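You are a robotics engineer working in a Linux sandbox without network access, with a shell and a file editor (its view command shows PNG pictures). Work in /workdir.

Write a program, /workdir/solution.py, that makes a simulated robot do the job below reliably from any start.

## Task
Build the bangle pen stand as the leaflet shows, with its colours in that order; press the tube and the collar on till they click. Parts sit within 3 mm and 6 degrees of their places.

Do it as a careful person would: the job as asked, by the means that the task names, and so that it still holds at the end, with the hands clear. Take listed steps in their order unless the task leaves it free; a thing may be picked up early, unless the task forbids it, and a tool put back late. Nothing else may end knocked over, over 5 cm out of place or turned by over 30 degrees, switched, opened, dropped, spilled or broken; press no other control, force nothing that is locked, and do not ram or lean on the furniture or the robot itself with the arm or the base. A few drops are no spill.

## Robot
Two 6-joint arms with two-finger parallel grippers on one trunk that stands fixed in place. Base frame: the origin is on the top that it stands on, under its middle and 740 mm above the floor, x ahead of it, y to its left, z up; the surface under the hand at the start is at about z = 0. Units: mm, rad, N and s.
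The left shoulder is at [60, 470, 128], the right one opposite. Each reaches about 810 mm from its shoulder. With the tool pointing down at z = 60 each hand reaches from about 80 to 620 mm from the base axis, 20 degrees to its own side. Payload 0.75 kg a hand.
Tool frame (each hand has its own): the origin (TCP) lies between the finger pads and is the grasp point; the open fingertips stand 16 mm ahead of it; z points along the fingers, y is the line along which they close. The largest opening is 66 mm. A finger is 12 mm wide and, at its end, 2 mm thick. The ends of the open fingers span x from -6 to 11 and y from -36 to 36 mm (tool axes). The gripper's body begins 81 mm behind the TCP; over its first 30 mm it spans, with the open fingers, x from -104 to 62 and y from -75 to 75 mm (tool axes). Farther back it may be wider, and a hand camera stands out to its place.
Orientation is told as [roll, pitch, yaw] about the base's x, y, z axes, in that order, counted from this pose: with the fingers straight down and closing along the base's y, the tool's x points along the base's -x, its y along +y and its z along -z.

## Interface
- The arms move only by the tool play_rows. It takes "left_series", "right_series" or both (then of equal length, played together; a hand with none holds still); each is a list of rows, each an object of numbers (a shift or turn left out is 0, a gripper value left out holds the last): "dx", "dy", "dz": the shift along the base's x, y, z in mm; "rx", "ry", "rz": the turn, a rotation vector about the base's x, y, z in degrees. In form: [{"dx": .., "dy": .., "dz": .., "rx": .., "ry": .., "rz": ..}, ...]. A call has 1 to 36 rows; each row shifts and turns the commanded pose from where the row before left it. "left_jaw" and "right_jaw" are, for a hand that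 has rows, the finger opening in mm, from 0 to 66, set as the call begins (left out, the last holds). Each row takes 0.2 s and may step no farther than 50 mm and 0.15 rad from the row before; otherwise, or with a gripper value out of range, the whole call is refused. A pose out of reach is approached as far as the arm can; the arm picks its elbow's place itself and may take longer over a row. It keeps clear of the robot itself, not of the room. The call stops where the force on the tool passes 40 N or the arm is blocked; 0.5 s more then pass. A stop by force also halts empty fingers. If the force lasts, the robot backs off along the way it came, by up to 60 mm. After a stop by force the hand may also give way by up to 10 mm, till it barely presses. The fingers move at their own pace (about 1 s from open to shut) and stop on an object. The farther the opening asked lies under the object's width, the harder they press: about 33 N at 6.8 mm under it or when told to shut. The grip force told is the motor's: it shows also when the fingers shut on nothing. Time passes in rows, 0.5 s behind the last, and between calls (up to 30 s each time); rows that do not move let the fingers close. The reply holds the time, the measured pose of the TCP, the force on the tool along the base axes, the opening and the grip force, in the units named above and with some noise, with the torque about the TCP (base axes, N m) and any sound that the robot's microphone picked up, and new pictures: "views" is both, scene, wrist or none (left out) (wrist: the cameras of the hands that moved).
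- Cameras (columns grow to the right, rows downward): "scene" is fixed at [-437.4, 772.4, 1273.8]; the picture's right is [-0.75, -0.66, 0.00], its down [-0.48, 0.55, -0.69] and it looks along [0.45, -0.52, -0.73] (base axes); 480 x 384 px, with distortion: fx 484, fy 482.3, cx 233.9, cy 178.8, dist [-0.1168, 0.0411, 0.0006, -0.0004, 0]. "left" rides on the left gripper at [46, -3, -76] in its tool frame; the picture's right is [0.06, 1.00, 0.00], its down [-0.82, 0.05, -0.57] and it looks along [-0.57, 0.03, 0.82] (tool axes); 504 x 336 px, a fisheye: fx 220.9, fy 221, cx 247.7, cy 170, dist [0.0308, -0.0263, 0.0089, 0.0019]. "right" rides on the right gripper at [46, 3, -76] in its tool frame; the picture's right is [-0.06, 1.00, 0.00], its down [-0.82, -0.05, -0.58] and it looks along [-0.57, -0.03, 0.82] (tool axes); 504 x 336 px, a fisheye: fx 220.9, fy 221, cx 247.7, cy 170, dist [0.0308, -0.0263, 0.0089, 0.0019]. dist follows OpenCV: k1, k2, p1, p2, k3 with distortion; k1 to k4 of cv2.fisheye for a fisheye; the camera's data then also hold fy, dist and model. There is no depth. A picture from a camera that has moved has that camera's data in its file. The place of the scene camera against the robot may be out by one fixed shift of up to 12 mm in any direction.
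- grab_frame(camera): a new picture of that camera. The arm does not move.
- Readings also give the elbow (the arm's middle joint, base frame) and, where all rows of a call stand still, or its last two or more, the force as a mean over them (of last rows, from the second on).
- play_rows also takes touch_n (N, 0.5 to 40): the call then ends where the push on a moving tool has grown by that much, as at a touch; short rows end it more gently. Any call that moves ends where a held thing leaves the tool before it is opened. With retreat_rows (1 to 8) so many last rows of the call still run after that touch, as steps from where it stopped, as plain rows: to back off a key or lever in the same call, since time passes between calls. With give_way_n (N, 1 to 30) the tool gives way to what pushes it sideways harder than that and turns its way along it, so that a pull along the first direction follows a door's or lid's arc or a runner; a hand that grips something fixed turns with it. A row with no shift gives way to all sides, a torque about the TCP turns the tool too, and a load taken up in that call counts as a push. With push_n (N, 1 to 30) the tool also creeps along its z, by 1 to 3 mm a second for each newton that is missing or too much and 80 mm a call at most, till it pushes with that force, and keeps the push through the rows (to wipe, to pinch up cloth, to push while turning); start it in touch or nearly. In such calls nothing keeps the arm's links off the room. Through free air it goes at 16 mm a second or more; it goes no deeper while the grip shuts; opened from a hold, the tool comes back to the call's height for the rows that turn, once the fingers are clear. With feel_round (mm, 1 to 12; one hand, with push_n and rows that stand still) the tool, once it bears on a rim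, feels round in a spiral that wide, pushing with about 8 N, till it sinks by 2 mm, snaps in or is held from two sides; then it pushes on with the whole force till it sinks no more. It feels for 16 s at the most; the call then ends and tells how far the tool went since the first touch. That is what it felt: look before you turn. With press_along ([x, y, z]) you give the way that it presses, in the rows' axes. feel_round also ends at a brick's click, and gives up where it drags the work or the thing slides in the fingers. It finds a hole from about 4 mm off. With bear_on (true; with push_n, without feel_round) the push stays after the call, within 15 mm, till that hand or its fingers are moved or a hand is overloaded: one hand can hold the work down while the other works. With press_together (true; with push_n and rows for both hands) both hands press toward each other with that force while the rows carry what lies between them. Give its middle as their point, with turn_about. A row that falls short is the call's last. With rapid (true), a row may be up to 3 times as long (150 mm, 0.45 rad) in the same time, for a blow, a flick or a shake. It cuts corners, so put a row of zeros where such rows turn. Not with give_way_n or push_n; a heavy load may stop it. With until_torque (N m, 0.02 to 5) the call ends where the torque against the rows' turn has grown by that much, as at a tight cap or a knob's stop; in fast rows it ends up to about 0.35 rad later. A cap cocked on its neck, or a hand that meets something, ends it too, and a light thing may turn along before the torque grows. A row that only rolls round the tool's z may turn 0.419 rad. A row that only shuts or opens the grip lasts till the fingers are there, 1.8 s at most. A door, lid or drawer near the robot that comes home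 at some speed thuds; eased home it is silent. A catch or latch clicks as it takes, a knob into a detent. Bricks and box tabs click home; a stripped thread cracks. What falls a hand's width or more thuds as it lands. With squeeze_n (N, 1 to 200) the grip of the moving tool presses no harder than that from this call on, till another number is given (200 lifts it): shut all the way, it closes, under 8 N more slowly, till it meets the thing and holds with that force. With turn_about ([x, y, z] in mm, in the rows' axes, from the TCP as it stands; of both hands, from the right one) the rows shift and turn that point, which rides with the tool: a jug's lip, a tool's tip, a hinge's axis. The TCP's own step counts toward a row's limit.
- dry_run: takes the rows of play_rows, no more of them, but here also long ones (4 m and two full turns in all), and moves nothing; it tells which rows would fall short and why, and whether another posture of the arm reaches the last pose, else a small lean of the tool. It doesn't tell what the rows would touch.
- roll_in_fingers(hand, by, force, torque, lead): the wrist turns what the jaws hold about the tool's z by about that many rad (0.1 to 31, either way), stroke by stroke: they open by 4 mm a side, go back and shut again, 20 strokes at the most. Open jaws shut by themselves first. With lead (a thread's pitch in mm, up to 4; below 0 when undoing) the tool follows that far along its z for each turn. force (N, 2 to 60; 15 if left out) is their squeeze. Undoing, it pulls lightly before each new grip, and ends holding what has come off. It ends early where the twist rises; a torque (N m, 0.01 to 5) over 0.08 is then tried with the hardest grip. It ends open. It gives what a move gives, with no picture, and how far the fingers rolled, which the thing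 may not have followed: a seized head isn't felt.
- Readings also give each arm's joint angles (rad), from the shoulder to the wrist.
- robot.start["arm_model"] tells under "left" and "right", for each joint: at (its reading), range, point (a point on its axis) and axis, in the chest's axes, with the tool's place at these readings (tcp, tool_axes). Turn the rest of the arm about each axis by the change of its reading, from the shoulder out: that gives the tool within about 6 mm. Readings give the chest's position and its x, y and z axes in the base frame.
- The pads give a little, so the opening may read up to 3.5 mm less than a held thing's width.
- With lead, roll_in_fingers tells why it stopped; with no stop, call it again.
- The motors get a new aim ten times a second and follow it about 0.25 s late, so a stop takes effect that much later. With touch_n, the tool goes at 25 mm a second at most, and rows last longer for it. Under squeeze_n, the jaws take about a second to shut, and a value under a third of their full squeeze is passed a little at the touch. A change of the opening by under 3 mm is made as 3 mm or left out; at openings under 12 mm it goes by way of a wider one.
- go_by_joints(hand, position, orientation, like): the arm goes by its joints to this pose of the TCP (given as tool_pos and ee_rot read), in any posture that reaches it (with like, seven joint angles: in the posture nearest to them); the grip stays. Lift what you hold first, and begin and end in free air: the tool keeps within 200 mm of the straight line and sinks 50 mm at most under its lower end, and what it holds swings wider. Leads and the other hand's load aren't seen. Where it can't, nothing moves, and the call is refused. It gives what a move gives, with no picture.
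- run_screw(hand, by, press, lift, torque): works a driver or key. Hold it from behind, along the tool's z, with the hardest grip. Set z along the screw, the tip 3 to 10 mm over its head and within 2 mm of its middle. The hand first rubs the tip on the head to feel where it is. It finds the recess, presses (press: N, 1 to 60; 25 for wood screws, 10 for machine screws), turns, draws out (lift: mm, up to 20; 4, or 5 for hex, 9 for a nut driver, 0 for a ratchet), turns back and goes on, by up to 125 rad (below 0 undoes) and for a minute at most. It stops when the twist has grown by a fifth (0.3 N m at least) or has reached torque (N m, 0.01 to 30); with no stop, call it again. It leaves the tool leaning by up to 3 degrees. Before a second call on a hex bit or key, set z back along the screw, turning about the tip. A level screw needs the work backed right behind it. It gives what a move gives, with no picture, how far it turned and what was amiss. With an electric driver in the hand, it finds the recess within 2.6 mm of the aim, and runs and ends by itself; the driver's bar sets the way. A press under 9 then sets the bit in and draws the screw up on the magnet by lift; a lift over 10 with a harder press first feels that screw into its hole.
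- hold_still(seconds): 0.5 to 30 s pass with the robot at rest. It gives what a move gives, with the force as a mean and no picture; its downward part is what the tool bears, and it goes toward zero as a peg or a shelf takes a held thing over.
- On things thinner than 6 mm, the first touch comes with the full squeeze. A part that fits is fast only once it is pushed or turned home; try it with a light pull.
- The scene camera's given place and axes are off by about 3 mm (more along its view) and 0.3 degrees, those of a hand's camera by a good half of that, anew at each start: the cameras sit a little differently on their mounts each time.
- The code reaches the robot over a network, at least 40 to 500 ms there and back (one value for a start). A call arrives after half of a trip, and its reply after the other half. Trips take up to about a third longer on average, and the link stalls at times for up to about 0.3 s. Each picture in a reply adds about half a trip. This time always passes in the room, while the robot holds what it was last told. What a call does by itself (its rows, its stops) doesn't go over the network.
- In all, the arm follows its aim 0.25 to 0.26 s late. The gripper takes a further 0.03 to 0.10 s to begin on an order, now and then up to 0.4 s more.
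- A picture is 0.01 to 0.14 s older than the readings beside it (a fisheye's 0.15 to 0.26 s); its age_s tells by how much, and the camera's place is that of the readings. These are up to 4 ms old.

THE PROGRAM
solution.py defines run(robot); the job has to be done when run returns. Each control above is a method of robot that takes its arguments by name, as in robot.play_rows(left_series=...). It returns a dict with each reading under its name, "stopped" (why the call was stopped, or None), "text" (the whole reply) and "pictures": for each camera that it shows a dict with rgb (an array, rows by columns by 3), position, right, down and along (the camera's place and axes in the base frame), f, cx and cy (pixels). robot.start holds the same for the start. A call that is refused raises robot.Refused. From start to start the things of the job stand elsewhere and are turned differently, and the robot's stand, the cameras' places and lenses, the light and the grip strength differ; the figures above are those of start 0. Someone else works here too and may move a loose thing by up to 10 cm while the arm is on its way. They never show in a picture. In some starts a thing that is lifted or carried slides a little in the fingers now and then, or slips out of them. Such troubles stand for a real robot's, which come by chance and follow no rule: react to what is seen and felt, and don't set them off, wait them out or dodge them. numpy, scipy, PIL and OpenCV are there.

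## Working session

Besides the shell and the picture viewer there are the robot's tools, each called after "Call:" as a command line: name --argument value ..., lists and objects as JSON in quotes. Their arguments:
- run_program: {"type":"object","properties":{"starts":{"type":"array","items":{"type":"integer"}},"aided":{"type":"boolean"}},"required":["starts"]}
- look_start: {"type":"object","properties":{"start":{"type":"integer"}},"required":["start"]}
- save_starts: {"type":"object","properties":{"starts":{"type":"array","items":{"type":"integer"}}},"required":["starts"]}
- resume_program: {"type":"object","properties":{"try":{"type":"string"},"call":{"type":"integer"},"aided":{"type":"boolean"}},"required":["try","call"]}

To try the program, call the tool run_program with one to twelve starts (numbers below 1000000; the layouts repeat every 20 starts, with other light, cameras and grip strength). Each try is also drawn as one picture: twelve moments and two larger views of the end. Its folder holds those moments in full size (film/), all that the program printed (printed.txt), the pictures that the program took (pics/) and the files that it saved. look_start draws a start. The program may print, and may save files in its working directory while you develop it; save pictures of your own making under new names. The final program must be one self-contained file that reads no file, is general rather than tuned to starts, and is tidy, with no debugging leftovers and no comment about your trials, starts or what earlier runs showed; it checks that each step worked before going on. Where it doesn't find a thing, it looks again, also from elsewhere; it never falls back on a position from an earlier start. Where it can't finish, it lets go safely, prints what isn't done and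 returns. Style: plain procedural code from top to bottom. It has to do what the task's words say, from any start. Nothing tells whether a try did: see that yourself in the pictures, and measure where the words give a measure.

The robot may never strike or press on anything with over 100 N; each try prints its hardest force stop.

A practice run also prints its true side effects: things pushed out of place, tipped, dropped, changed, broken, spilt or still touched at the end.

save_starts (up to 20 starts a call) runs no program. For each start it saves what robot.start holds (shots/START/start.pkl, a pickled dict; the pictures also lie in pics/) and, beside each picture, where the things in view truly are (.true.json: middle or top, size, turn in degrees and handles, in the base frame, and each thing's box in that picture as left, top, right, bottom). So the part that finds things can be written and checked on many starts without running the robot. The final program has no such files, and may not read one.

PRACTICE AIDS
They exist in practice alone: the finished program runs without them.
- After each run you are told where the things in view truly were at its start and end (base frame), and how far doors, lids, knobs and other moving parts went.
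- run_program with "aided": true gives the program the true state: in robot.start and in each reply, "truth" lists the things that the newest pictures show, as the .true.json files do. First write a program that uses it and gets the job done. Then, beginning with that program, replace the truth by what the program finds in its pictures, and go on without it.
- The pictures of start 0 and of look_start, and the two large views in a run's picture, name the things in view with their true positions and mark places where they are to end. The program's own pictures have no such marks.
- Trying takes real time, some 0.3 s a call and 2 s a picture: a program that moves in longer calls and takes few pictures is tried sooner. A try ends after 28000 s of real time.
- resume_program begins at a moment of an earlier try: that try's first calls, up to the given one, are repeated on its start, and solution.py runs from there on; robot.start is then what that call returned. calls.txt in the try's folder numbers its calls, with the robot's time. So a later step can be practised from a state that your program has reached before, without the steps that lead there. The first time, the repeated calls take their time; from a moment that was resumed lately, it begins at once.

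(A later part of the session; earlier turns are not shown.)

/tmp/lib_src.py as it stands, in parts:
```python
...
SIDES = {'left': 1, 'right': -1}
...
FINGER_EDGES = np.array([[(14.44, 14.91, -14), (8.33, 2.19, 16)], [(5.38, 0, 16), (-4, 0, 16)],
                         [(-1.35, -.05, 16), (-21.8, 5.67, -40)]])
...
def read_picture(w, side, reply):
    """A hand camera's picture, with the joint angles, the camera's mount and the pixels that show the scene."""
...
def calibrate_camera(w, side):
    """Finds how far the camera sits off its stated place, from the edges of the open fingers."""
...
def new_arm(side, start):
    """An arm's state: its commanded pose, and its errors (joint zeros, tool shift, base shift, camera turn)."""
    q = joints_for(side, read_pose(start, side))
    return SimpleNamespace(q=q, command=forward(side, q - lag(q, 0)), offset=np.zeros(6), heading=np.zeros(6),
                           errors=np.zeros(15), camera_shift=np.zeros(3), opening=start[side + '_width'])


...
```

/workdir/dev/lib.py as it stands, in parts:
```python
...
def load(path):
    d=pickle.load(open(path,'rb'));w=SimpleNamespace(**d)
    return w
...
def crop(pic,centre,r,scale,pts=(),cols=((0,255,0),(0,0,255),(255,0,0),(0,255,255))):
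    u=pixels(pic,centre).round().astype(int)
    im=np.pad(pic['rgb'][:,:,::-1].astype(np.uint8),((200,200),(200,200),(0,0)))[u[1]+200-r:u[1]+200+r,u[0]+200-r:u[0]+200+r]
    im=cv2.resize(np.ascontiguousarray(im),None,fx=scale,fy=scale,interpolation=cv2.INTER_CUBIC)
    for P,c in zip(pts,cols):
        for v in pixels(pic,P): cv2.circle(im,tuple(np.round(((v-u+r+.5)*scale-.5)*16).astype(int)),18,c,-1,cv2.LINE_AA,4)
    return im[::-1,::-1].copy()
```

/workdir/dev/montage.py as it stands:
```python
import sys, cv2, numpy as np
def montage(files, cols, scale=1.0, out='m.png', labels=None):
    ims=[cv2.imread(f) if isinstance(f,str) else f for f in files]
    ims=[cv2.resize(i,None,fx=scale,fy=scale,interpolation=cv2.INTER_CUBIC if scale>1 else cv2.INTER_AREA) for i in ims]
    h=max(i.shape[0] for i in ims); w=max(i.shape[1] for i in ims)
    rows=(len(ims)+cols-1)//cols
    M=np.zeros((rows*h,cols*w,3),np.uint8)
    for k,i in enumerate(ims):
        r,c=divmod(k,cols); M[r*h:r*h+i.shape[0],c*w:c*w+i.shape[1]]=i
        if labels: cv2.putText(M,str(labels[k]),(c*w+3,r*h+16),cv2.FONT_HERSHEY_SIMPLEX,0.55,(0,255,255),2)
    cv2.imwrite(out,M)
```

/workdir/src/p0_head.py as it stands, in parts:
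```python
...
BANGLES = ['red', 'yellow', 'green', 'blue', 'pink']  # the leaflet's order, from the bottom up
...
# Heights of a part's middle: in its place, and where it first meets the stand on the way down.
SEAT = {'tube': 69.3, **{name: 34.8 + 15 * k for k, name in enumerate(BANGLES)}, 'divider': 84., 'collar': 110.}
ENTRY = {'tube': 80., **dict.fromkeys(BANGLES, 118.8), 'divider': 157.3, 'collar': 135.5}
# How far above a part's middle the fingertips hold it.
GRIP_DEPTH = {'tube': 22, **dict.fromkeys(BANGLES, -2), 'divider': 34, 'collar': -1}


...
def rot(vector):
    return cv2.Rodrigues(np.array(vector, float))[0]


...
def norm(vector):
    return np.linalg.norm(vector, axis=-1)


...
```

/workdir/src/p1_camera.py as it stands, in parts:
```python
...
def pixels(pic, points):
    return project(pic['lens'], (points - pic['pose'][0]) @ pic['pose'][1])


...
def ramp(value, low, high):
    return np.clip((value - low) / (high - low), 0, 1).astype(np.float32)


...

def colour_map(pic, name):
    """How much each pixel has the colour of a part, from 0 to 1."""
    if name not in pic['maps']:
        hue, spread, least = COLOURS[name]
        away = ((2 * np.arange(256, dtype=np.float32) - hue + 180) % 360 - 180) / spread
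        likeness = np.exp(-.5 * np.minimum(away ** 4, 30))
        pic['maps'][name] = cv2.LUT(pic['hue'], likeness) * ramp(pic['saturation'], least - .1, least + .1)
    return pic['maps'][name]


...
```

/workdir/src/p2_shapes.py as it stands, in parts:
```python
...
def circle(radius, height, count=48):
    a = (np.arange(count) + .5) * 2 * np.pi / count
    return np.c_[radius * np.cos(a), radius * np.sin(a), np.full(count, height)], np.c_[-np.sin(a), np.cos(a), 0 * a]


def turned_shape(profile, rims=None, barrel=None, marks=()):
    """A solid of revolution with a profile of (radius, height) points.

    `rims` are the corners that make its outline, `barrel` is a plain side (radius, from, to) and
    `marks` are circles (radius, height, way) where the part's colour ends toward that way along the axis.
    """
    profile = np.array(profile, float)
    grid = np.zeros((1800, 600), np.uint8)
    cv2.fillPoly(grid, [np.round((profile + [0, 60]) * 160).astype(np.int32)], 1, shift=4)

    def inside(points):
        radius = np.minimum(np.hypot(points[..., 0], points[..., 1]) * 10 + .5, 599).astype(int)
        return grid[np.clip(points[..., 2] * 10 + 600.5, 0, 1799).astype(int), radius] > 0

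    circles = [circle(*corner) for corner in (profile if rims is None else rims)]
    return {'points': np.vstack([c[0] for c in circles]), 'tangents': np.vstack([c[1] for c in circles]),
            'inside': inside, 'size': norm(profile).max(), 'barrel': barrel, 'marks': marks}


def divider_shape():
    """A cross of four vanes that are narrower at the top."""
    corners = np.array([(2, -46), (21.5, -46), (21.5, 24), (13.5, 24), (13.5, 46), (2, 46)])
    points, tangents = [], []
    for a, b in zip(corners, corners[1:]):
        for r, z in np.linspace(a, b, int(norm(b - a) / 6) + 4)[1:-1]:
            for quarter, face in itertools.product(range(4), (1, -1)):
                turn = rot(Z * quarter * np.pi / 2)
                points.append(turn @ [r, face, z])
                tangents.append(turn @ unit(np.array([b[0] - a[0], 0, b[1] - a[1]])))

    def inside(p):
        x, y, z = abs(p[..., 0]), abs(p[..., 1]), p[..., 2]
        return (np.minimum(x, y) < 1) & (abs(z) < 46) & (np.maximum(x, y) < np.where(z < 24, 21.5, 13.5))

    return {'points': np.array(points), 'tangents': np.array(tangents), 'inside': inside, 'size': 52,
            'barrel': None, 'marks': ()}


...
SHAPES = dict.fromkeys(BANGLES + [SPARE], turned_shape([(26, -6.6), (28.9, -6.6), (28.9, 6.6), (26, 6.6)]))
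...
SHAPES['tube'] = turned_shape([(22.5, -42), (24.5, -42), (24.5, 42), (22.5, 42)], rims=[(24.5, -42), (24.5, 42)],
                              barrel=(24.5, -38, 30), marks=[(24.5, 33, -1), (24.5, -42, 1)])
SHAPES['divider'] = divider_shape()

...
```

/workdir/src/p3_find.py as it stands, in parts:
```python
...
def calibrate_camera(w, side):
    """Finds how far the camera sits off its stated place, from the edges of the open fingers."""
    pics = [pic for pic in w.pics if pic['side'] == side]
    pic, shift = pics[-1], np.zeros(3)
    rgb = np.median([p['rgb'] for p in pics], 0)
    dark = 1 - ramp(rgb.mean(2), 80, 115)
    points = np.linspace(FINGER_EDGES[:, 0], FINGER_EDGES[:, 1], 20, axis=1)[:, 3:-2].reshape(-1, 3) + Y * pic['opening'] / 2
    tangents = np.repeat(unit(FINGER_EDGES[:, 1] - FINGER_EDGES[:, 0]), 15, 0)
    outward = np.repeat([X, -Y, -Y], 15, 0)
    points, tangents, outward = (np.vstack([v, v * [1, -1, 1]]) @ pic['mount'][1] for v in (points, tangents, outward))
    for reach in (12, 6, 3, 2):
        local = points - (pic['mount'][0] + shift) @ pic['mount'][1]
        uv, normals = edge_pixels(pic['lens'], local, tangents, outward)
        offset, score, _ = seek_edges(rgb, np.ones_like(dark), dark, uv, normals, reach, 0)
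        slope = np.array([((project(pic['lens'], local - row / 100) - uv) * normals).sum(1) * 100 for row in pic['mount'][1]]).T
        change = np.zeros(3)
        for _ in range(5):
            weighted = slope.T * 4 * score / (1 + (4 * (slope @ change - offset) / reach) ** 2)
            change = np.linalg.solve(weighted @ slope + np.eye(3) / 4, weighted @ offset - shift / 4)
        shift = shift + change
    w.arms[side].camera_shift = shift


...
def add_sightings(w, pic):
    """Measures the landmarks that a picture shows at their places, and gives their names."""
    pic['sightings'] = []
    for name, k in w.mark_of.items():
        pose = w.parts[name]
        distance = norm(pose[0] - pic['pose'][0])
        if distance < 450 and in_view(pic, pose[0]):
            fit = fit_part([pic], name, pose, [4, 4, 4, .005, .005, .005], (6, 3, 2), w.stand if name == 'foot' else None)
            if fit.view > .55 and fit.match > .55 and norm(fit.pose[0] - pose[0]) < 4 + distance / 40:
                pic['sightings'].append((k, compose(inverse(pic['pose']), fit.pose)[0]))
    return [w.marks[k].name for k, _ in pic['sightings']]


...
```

View /workdir/m.png

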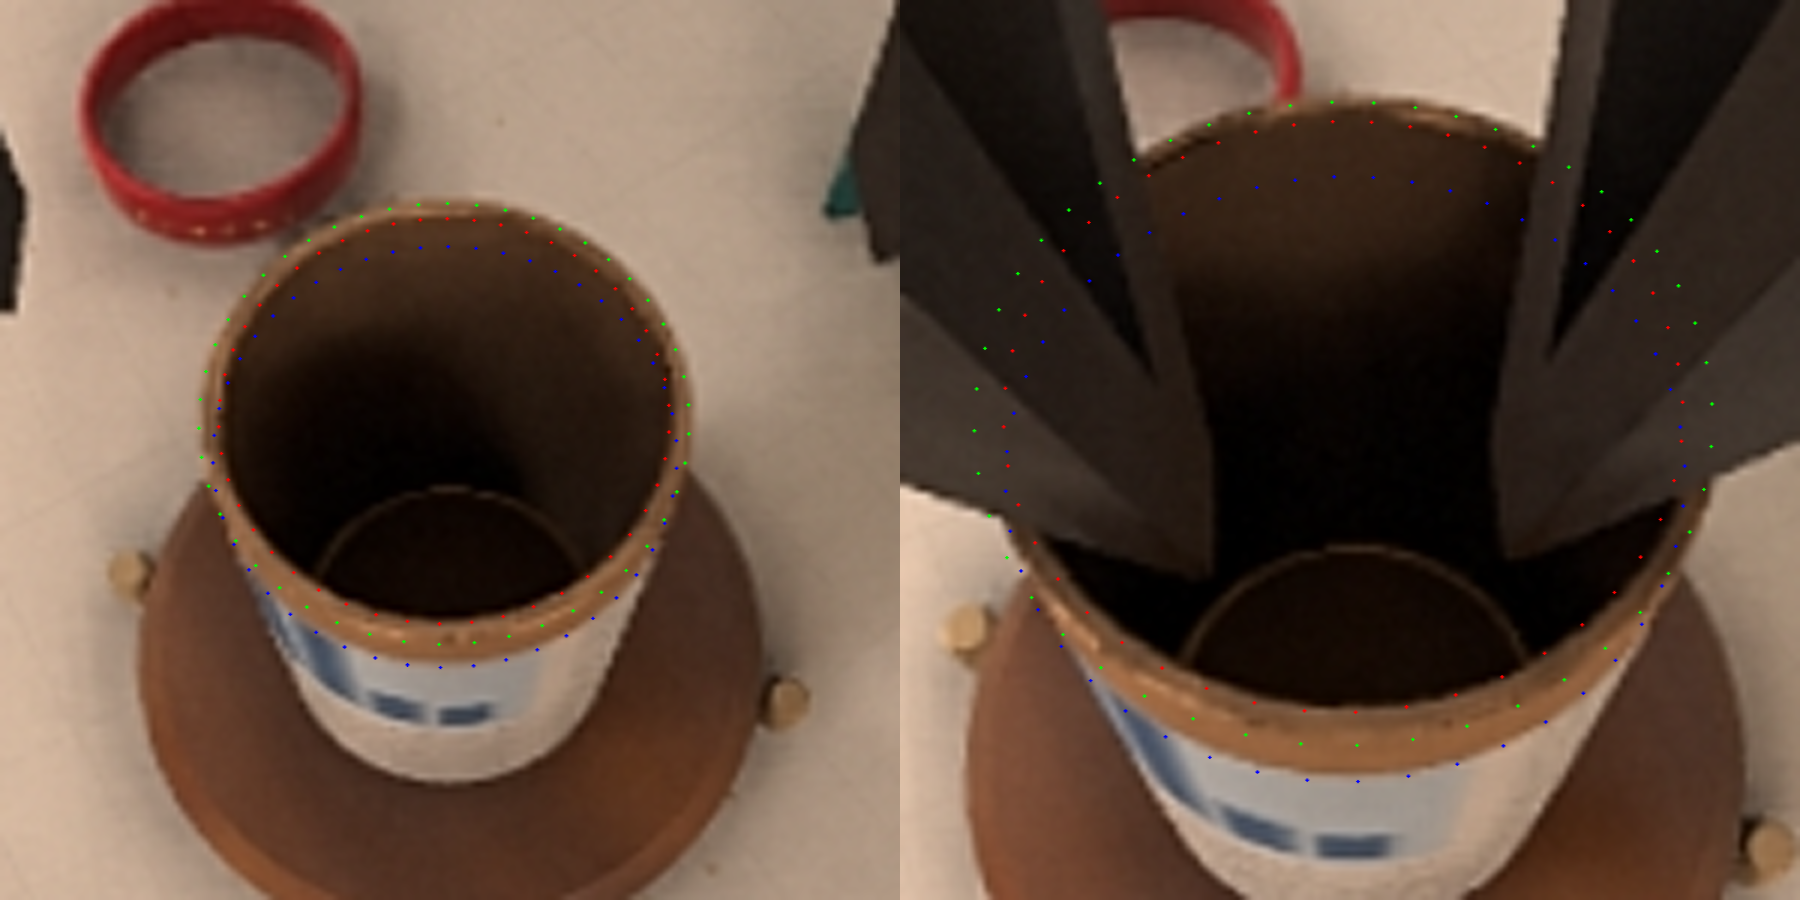

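```bash
cd /workdir; cat dev/s1.py | head -60; python3 - <<'E'
import pickle,sys
sys.path.insert(0,'dev')
from lib import *
w=load('runs/015_start100/log.pkl')
print(w.arms)
E
```

```text
from lib import *
def survey_world(run):
    L=pickle.load(open(run+'/log.pkl','rb'));st=L[0][1]
    w=SimpleNamespace(arms={s:new_arm(s,st) for s in SIDES},pics=[],marks=[],parts={},mark_of={},stand=None)
    T=truth_of(st['truth'])
    w.pics=[read_picture(w,s,st) for s in SIDES]+[read_picture(w,h,r) for h,r in L[1:]]
    for s in SIDES: calibrate_camera(w,s)
    w.pics=[read_picture(w,s,st) for s in SIDES]+[read_picture(w,h,r) for h,r in L[1:]]
    return w,T
def one(run):
    cv2.setNumThreads(1)
    t0=time.time();w,T=survey_world(run)
    first_calibration(w);t1=time.time()-t0
    F={n:find(w,w.pics,n) for n in('tube','divider')}
    ns=[n for n in w.parts if n in ROUND_PARTS and T[n]['tilt']==0]
    A=np.array([w.parts[n][0][:2] for n in ns]);B=np.array([true_pos(T[n])[:2] for n in ns]);a,b=A-A.mean(0),B-B.mean(0)
    th=np.arctan2((a[:,0]*b[:,1]-a[:,1]*b[:,0]).sum(),(a*b).sum());Q=rot(Z*th)
    s=f'{run[-3:]} t{t1:.0f}+{time.time()-t0-t1:.0f} yaw{np.degrees(th):.1f} off{(A.mean(0)-B.mean(0)).round()} '
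    for n in ROUND_PARTS+['tube','divider']:
        if n not in w.parts: s+=' NO '+n;continue
        e=Q@(w.parts[n][0]-np.r_[A.mean(0),0])+np.r_[B.mean(0),0]-true_pos(T[n]);tl=np.degrees(angle(w.parts[n][1][:,2],Z))
        s+=f' {n[:3]} {norm(e[:2]):.1f},{e[2]:.1f}'+(f'({tl:.0f}/{T[n]["tilt"]})' if n in ROUND_PARTS and tl+T[n]['tilt']>1 else '')
    s+=' n%d '%sum(len(p['sightings']) for p in w.pics)+' '.join('%.2f'%f.match for f in F.values() if f)
    for p in w.pics: p['maps']={};p.pop('plan',0)
    pickle.dump((w,T),open('/tmp/w_'+run[-3:]+'.pkl','wb'))
    return s
if __name__=='__main__':
    from multiprocessing import Pool
    for s in Pool(2).imap(one,sorted(glob.glob('../runs/00[67]*'))[int(sys.argv[1]):int(sys.argv[2])]): print(s)
{'left': namespace(q=array([ 0.43, -0.33,  1.89, -0.  ,  1.56,  0.02]), command=(array([297.67, 360.68, 238.5 ]), array([[-0.92,  0.39,  0.02],
       [ 0.39,  0.92, -0.02],
       [-0.03, -0.  , -1.  ]])), sag=array([-0.  ,  0.02,  0.01, -0.  , -0.  , -0.  ]), heading=array([-1., -1.,  1., -1.,  1.,  1.]), errors=array([ 0.01, -0.  ,  0.  , -0.04, -0.02, -0.04,  0.22,  2.19, -0.21, -5.3 ,  1.36, -0.37, -0.  ,  0.  , -0.  ]), camera_shift=array([ 0.91, -0.92, -1.18]), opening=65.3, offset=array([0., 0., 0., 0., 0., 0.])), 'right': namespace(q=array([ 1.16,  0.9 ,  0.53, -0.08,  1.7 , -0.02]), command=(array([304.97,  49.34, 125.78]), array([[-0.39, -0.92,  0.09],
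       [-0.92,  0.39,  0.01],
       [-0.05, -0.07, -1.  ]])), sag=array([ 0.  ,  0.01,  0.02, -0.  , -0.01, -0.  ]), heading=array([-1., -1.,  1.,  1., -1.,  1.]), errors=array([-0.02, -0.  ,  0.  ,  0.07,  0.01,  0.03,  1.4 ,  0.65,  0.1 ,  5.3 , -1.36,  0.94, -0.01,  0.  ,  0.  ]), camera_shift=array([-1.9 , -1.55, -0.01]), opening=0.0, offset=array([ 0.,  0., -0., -0., -0., -0.]))}
```

```bash
cd /workdir/dev; cat > c1.py <<'E'
from lib import *
import s1
ims=[]
for run in sorted(glob.glob('../runs/00[67]*')):
    L=pickle.load(open(run+'/log.pkl','rb'));st=L[0][1]
    w=SimpleNamespace(arms={s:new_arm(s,st) for s in SIDES},pics=[],marks=[],parts={},mark_of={},stand=None)
    w.pics=[read_picture(w,s,st) for s in SIDES]+[read_picture(w,h,r) for h,r in L[1:]]
    for s in SIDES:
        calibrate_camera(w,s);print(run[-3:],s[0],w.arms[s].camera_shift,end='   ')
        pics=[p for p in w.pics if p['side']==s];pic=dict(pics[-1]);pic['rgb']=np.median([p['rgb'] for p in pics],0)
        pic['pose']=(pic['mount'][0]+w.arms[s].camera_shift,pic['mount'][1])
        P=np.linspace(FINGER_EDGES[:,0],FINGER_EDGES[:,1],20,axis=1)[:,3:-2].reshape(-1,3)+Y*pic['opening']/2
        if run[-3:]+s[0] in sys.argv[1:]: ims.append(crop(pic,np.array([0,0,-10.]),125,3,[np.vstack([P,P*[1,-1,1]])])[120:-150])
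    print()
cv2.imwrite('../m.png',np.vstack([np.hstack(ims[k:k+2]) for k in range(0,len(ims),2)]))
E
python3 c1.py 100l 101l 110l 100r
```

```text
100 l [ 0.55 -1.04 -1.06]   100 r [-1.94 -1.38 -0.01]   
101 l [-1.2  -3.63 -0.15]   101 r [ 0.79 -0.89  0.73]   
102 l [0.69 1.92 3.44]   102 r [ 2.62 -0.89 -2.08]   
103 l [0.18 0.42 1.12]   103 r [1.02 1.4  0.83]   
104 l [ 3.35 -1.31 -0.32]   104 r [-0.21  0.6   0.65]   
105 l [-1.06  2.21  1.34]   105 r [ 1.62 -0.53  0.74]   
106 l [-0.42  1.68  0.46]   106 r [-2.45  0.78  2.36]   
107 l [-0.28  0.38 -1.17]   107 r [-2.1   2.01  2.2 ]   
108 l [2.03 2.83 0.43]   108 r [0.66 1.45 0.57]   
109 l [ 2.43 -1.44  1.8 ]   109 r [ 0.72 -1.32 -0.06]   
110 l [-2.82 -2.25  1.87]   110 r [ 3.26  0.17 -2.09]   
111 l [-0.06 -0.28 -0.75]   111 r [-1.03 -0.25 -1.14]   
112 l [2.46 0.61 0.26]   112 r [-1.29 -1.06  1.02]   
```

View /workdir/m.png

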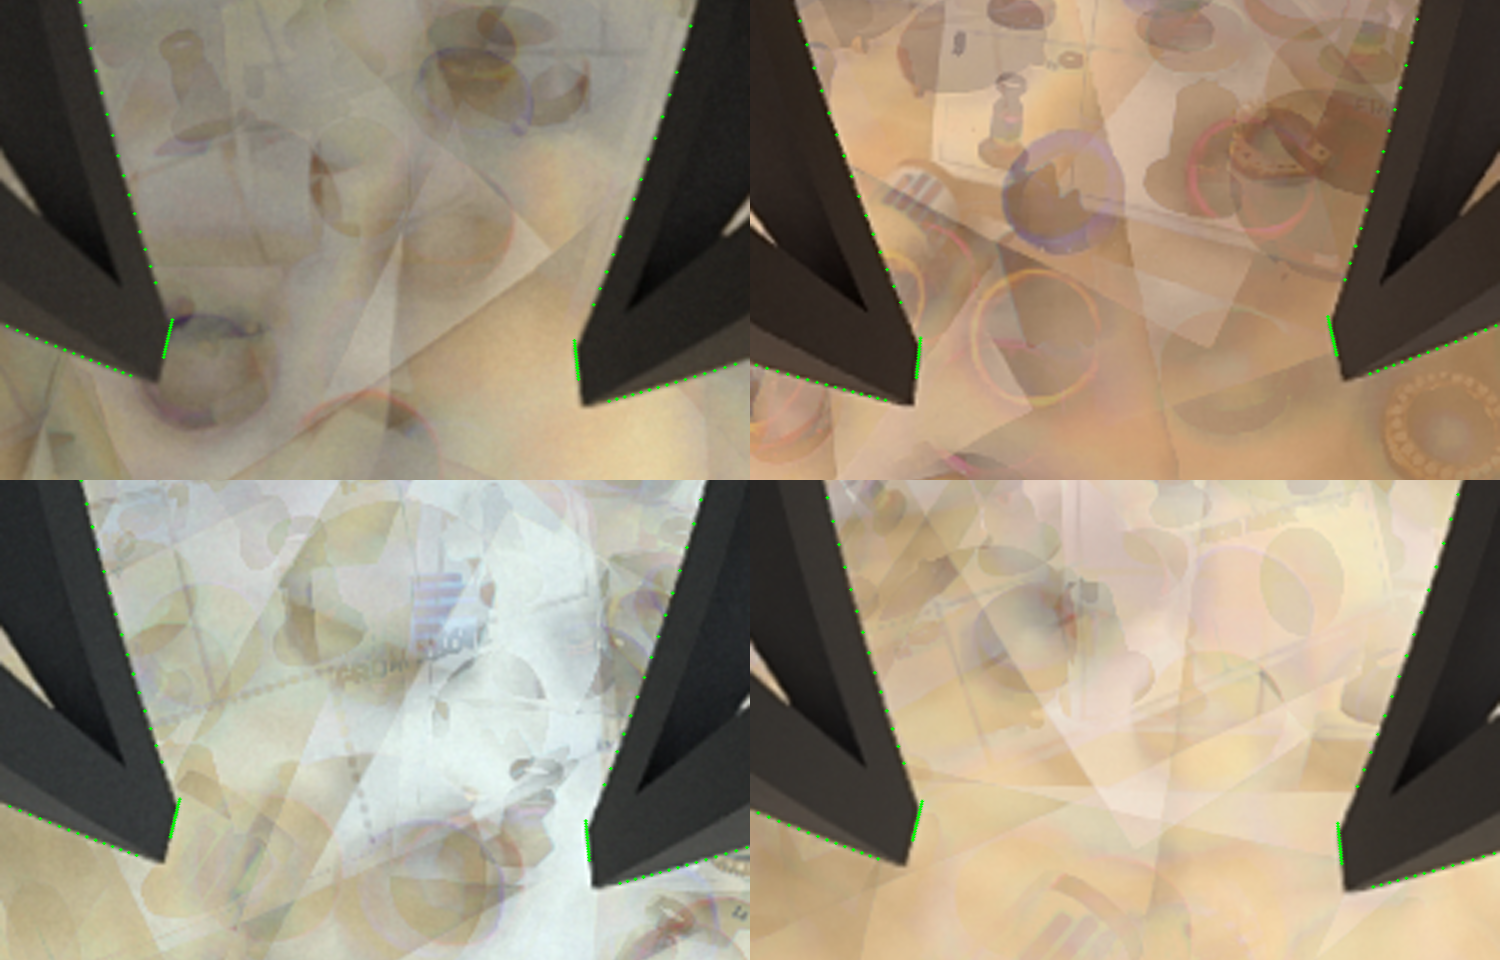

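```bash
cd /workdir; python3 - <<'E'
import re
def sub(f,a,b,n=1):
    s=open(f).read();assert s.count(a)>=1,(f,a);open(f,'w').write(s.replace(a,b) if n==0 else s.replace(a,b,n))
f='src/p0_head.py'
sub(f,"""SEAT = {'tube': 69.3, **{name: 34.8 + 15 * k for k, name in enumerate(BANGLES)}, 'divider': 84., 'collar': 110.}
ENTRY = {'tube': 80., **dict.fromkeys(BANGLES, 118.8), 'divider': 157.3, 'collar': 135.5}
# How far above a part's middle the fingertips hold it.
GRIP_DEPTH = {'tube': 22, **dict.fromkeys(BANGLES, -2), 'divider': 34, 'collar': -1}
""","""SEAT = {'tube': 70., **{name: 35.5 + 15 * k for k, name in enumerate(BANGLES)}, 'divider': 84., 'collar': 110.5}
ENTRY = {'tube': 80., **dict.fromkeys(BANGLES, 119.5), 'divider': 158., 'collar': 117.5}
TUBE_TOP = 112
# How far above a part's middle the fingertips hold it, and with what force (N). The card tube bears little.
GRIP_DEPTH = {'tube': 22, **dict.fromkeys(BANGLES, -2), 'divider': 33, 'collar': -1}
SQUEEZE = {'tube': 8, **dict.fromkeys(BANGLES, 15), 'divider': 15, 'collar': 15}
""")
f='src/p1_camera.py'
sub(f,'''    if name not in pic['maps']:
        hue,''','''    if name == 'mouth':
        return darkness(pic['rgb'])
    if name not in pic['maps']:
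        hue,''')
sub(f,'''def colour_map(pic, name):''','''def darkness(rgb):
    return -np.log(rgb.mean(2) + 10)


def colour_map(pic, name):''')
f='src/p2_shapes.py'
sub(f,'''    circles = [circle(*corner) for corner in (profile if rims is None else rims)]
    return {'points': np.vstack([c[0] for c in circles]), 'tangents': np.vstack([c[1] for c in circles]),
            'inside': inside, 'size': norm(profile).max(), 'barrel': barrel, 'marks': marks}
''','''    circles = [circle(*corner) for corner in (profile if rims is None else rims)]
    sections = np.stack([circle(*corner, 24)[0] for corner in profile], 1)
    return {'points': np.vstack([c[0] for c in circles]), 'tangents': np.vstack([c[1] for c in circles]),
            'inside': inside, 'size': norm(profile).max(), 'barrel': barrel, 'marks': marks,
            'pieces': np.hstack([sections, np.roll(sections, 1, 0)])}
''')
sub(f,'''    return {'points': np.array(points), 'tangents': np.array(tangents), 'inside': inside, 'size': 52,
            'barrel': None, 'marks': ()}
''','''    vane = np.array([(r, face, z) for r, z in corners for face in (1, -1)])
    return {'points': np.array(points), 'tangents': np.array(tangents), 'inside': inside, 'size': 52,
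            'barrel': None, 'marks': (), 'pieces': np.array([vane @ rot(Z * k * np.pi / 2) for k in range(4)])}
''')
sub(f,"marks=[(24.5, 33, -1), (24.5, -42, 1)])\n","marks=[(24.5, 34, -1), (24.5, -42, 1)])\nSHAPES['mouth'] = turned_shape([(0, -.5), (22.8, -.5), (22.8, .5), (0, .5)], rims=[(22.8, .4), (22.8, -.4)])\n")
s=open(f).read()
s+='''

def hidden(pic, parts):
    """A picture without the pixels that some parts (pairs of name and pose) cover."""
    covered = np.zeros(pic['free'].shape, np.uint8)
    for name, (position, axes) in parts:
        for uv in pixels(pic, SHAPES[name]['pieces'] @ axes.T + position):
            cv2.fillConvexPoly(covered, cv2.convexHull(uv.round().astype(np.int32)), 1)
    return dict(pic, free=pic['free'] * (1 - cv2.dilate(covered, np.ones((3, 3)))), plan=[None])
'''
open(f,'w').write(s)
f='src/p3_find.py'
sub(f,"""    rgb = np.median([p['rgb'] for p in pics], 0)
    dark = 1 - ramp(rgb.mean(2), 80, 115)
""","""    rgb = np.percentile([p['rgb'] for p in pics], 70, 0).astype(np.float32)
    dark = darkness(rgb)
""")
sub(f,", (6, 3, 2), w.stand if name == 'foot' else None)",", (6, 3, 2))")
E
cd dev; python3 c1.py 100l 101l 110l 100r; cd ..; sed -n 1,45p src/p6_steps.py >/dev/null
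```

```text
100 l [ 0.56 -1.04 -0.99]   100 r [-1.93 -1.39  0.03]   
101 l [-1.21 -3.61 -0.13]   101 r [ 0.78 -0.89  0.79]   
102 l [0.68 1.92 3.49]   102 r [ 2.64 -0.88 -2.09]   
103 l [0.19 0.41 1.16]   103 r [1.04 1.39 0.77]   
104 l [ 3.34 -1.31 -0.3 ]   104 r [-0.2   0.58  0.68]   
105 l [-1.08  2.21  1.47]   105 r [ 1.61 -0.5   0.86]   
106 l [-0.4   1.68  0.45]   106 r [-2.45  0.78  2.37]   
107 l [-0.24  0.39 -1.13]   107 r [-2.11  2.01  2.21]   
108 l [2.03 2.82 0.43]   108 r [0.65 1.45 0.57]   
109 l [ 2.43 -1.44  1.84]   109 r [ 0.73 -1.3  -0.06]   
110 l [-2.83 -2.25  1.9 ]   110 r [ 3.26  0.17 -2.09]   
111 l [-0.05 -0.28 -0.75]   111 r [-1.05 -0.24 -1.15]   
112 l [2.46 0.6  0.27]   112 r [-1.3  -1.05  1.1 ]   
```

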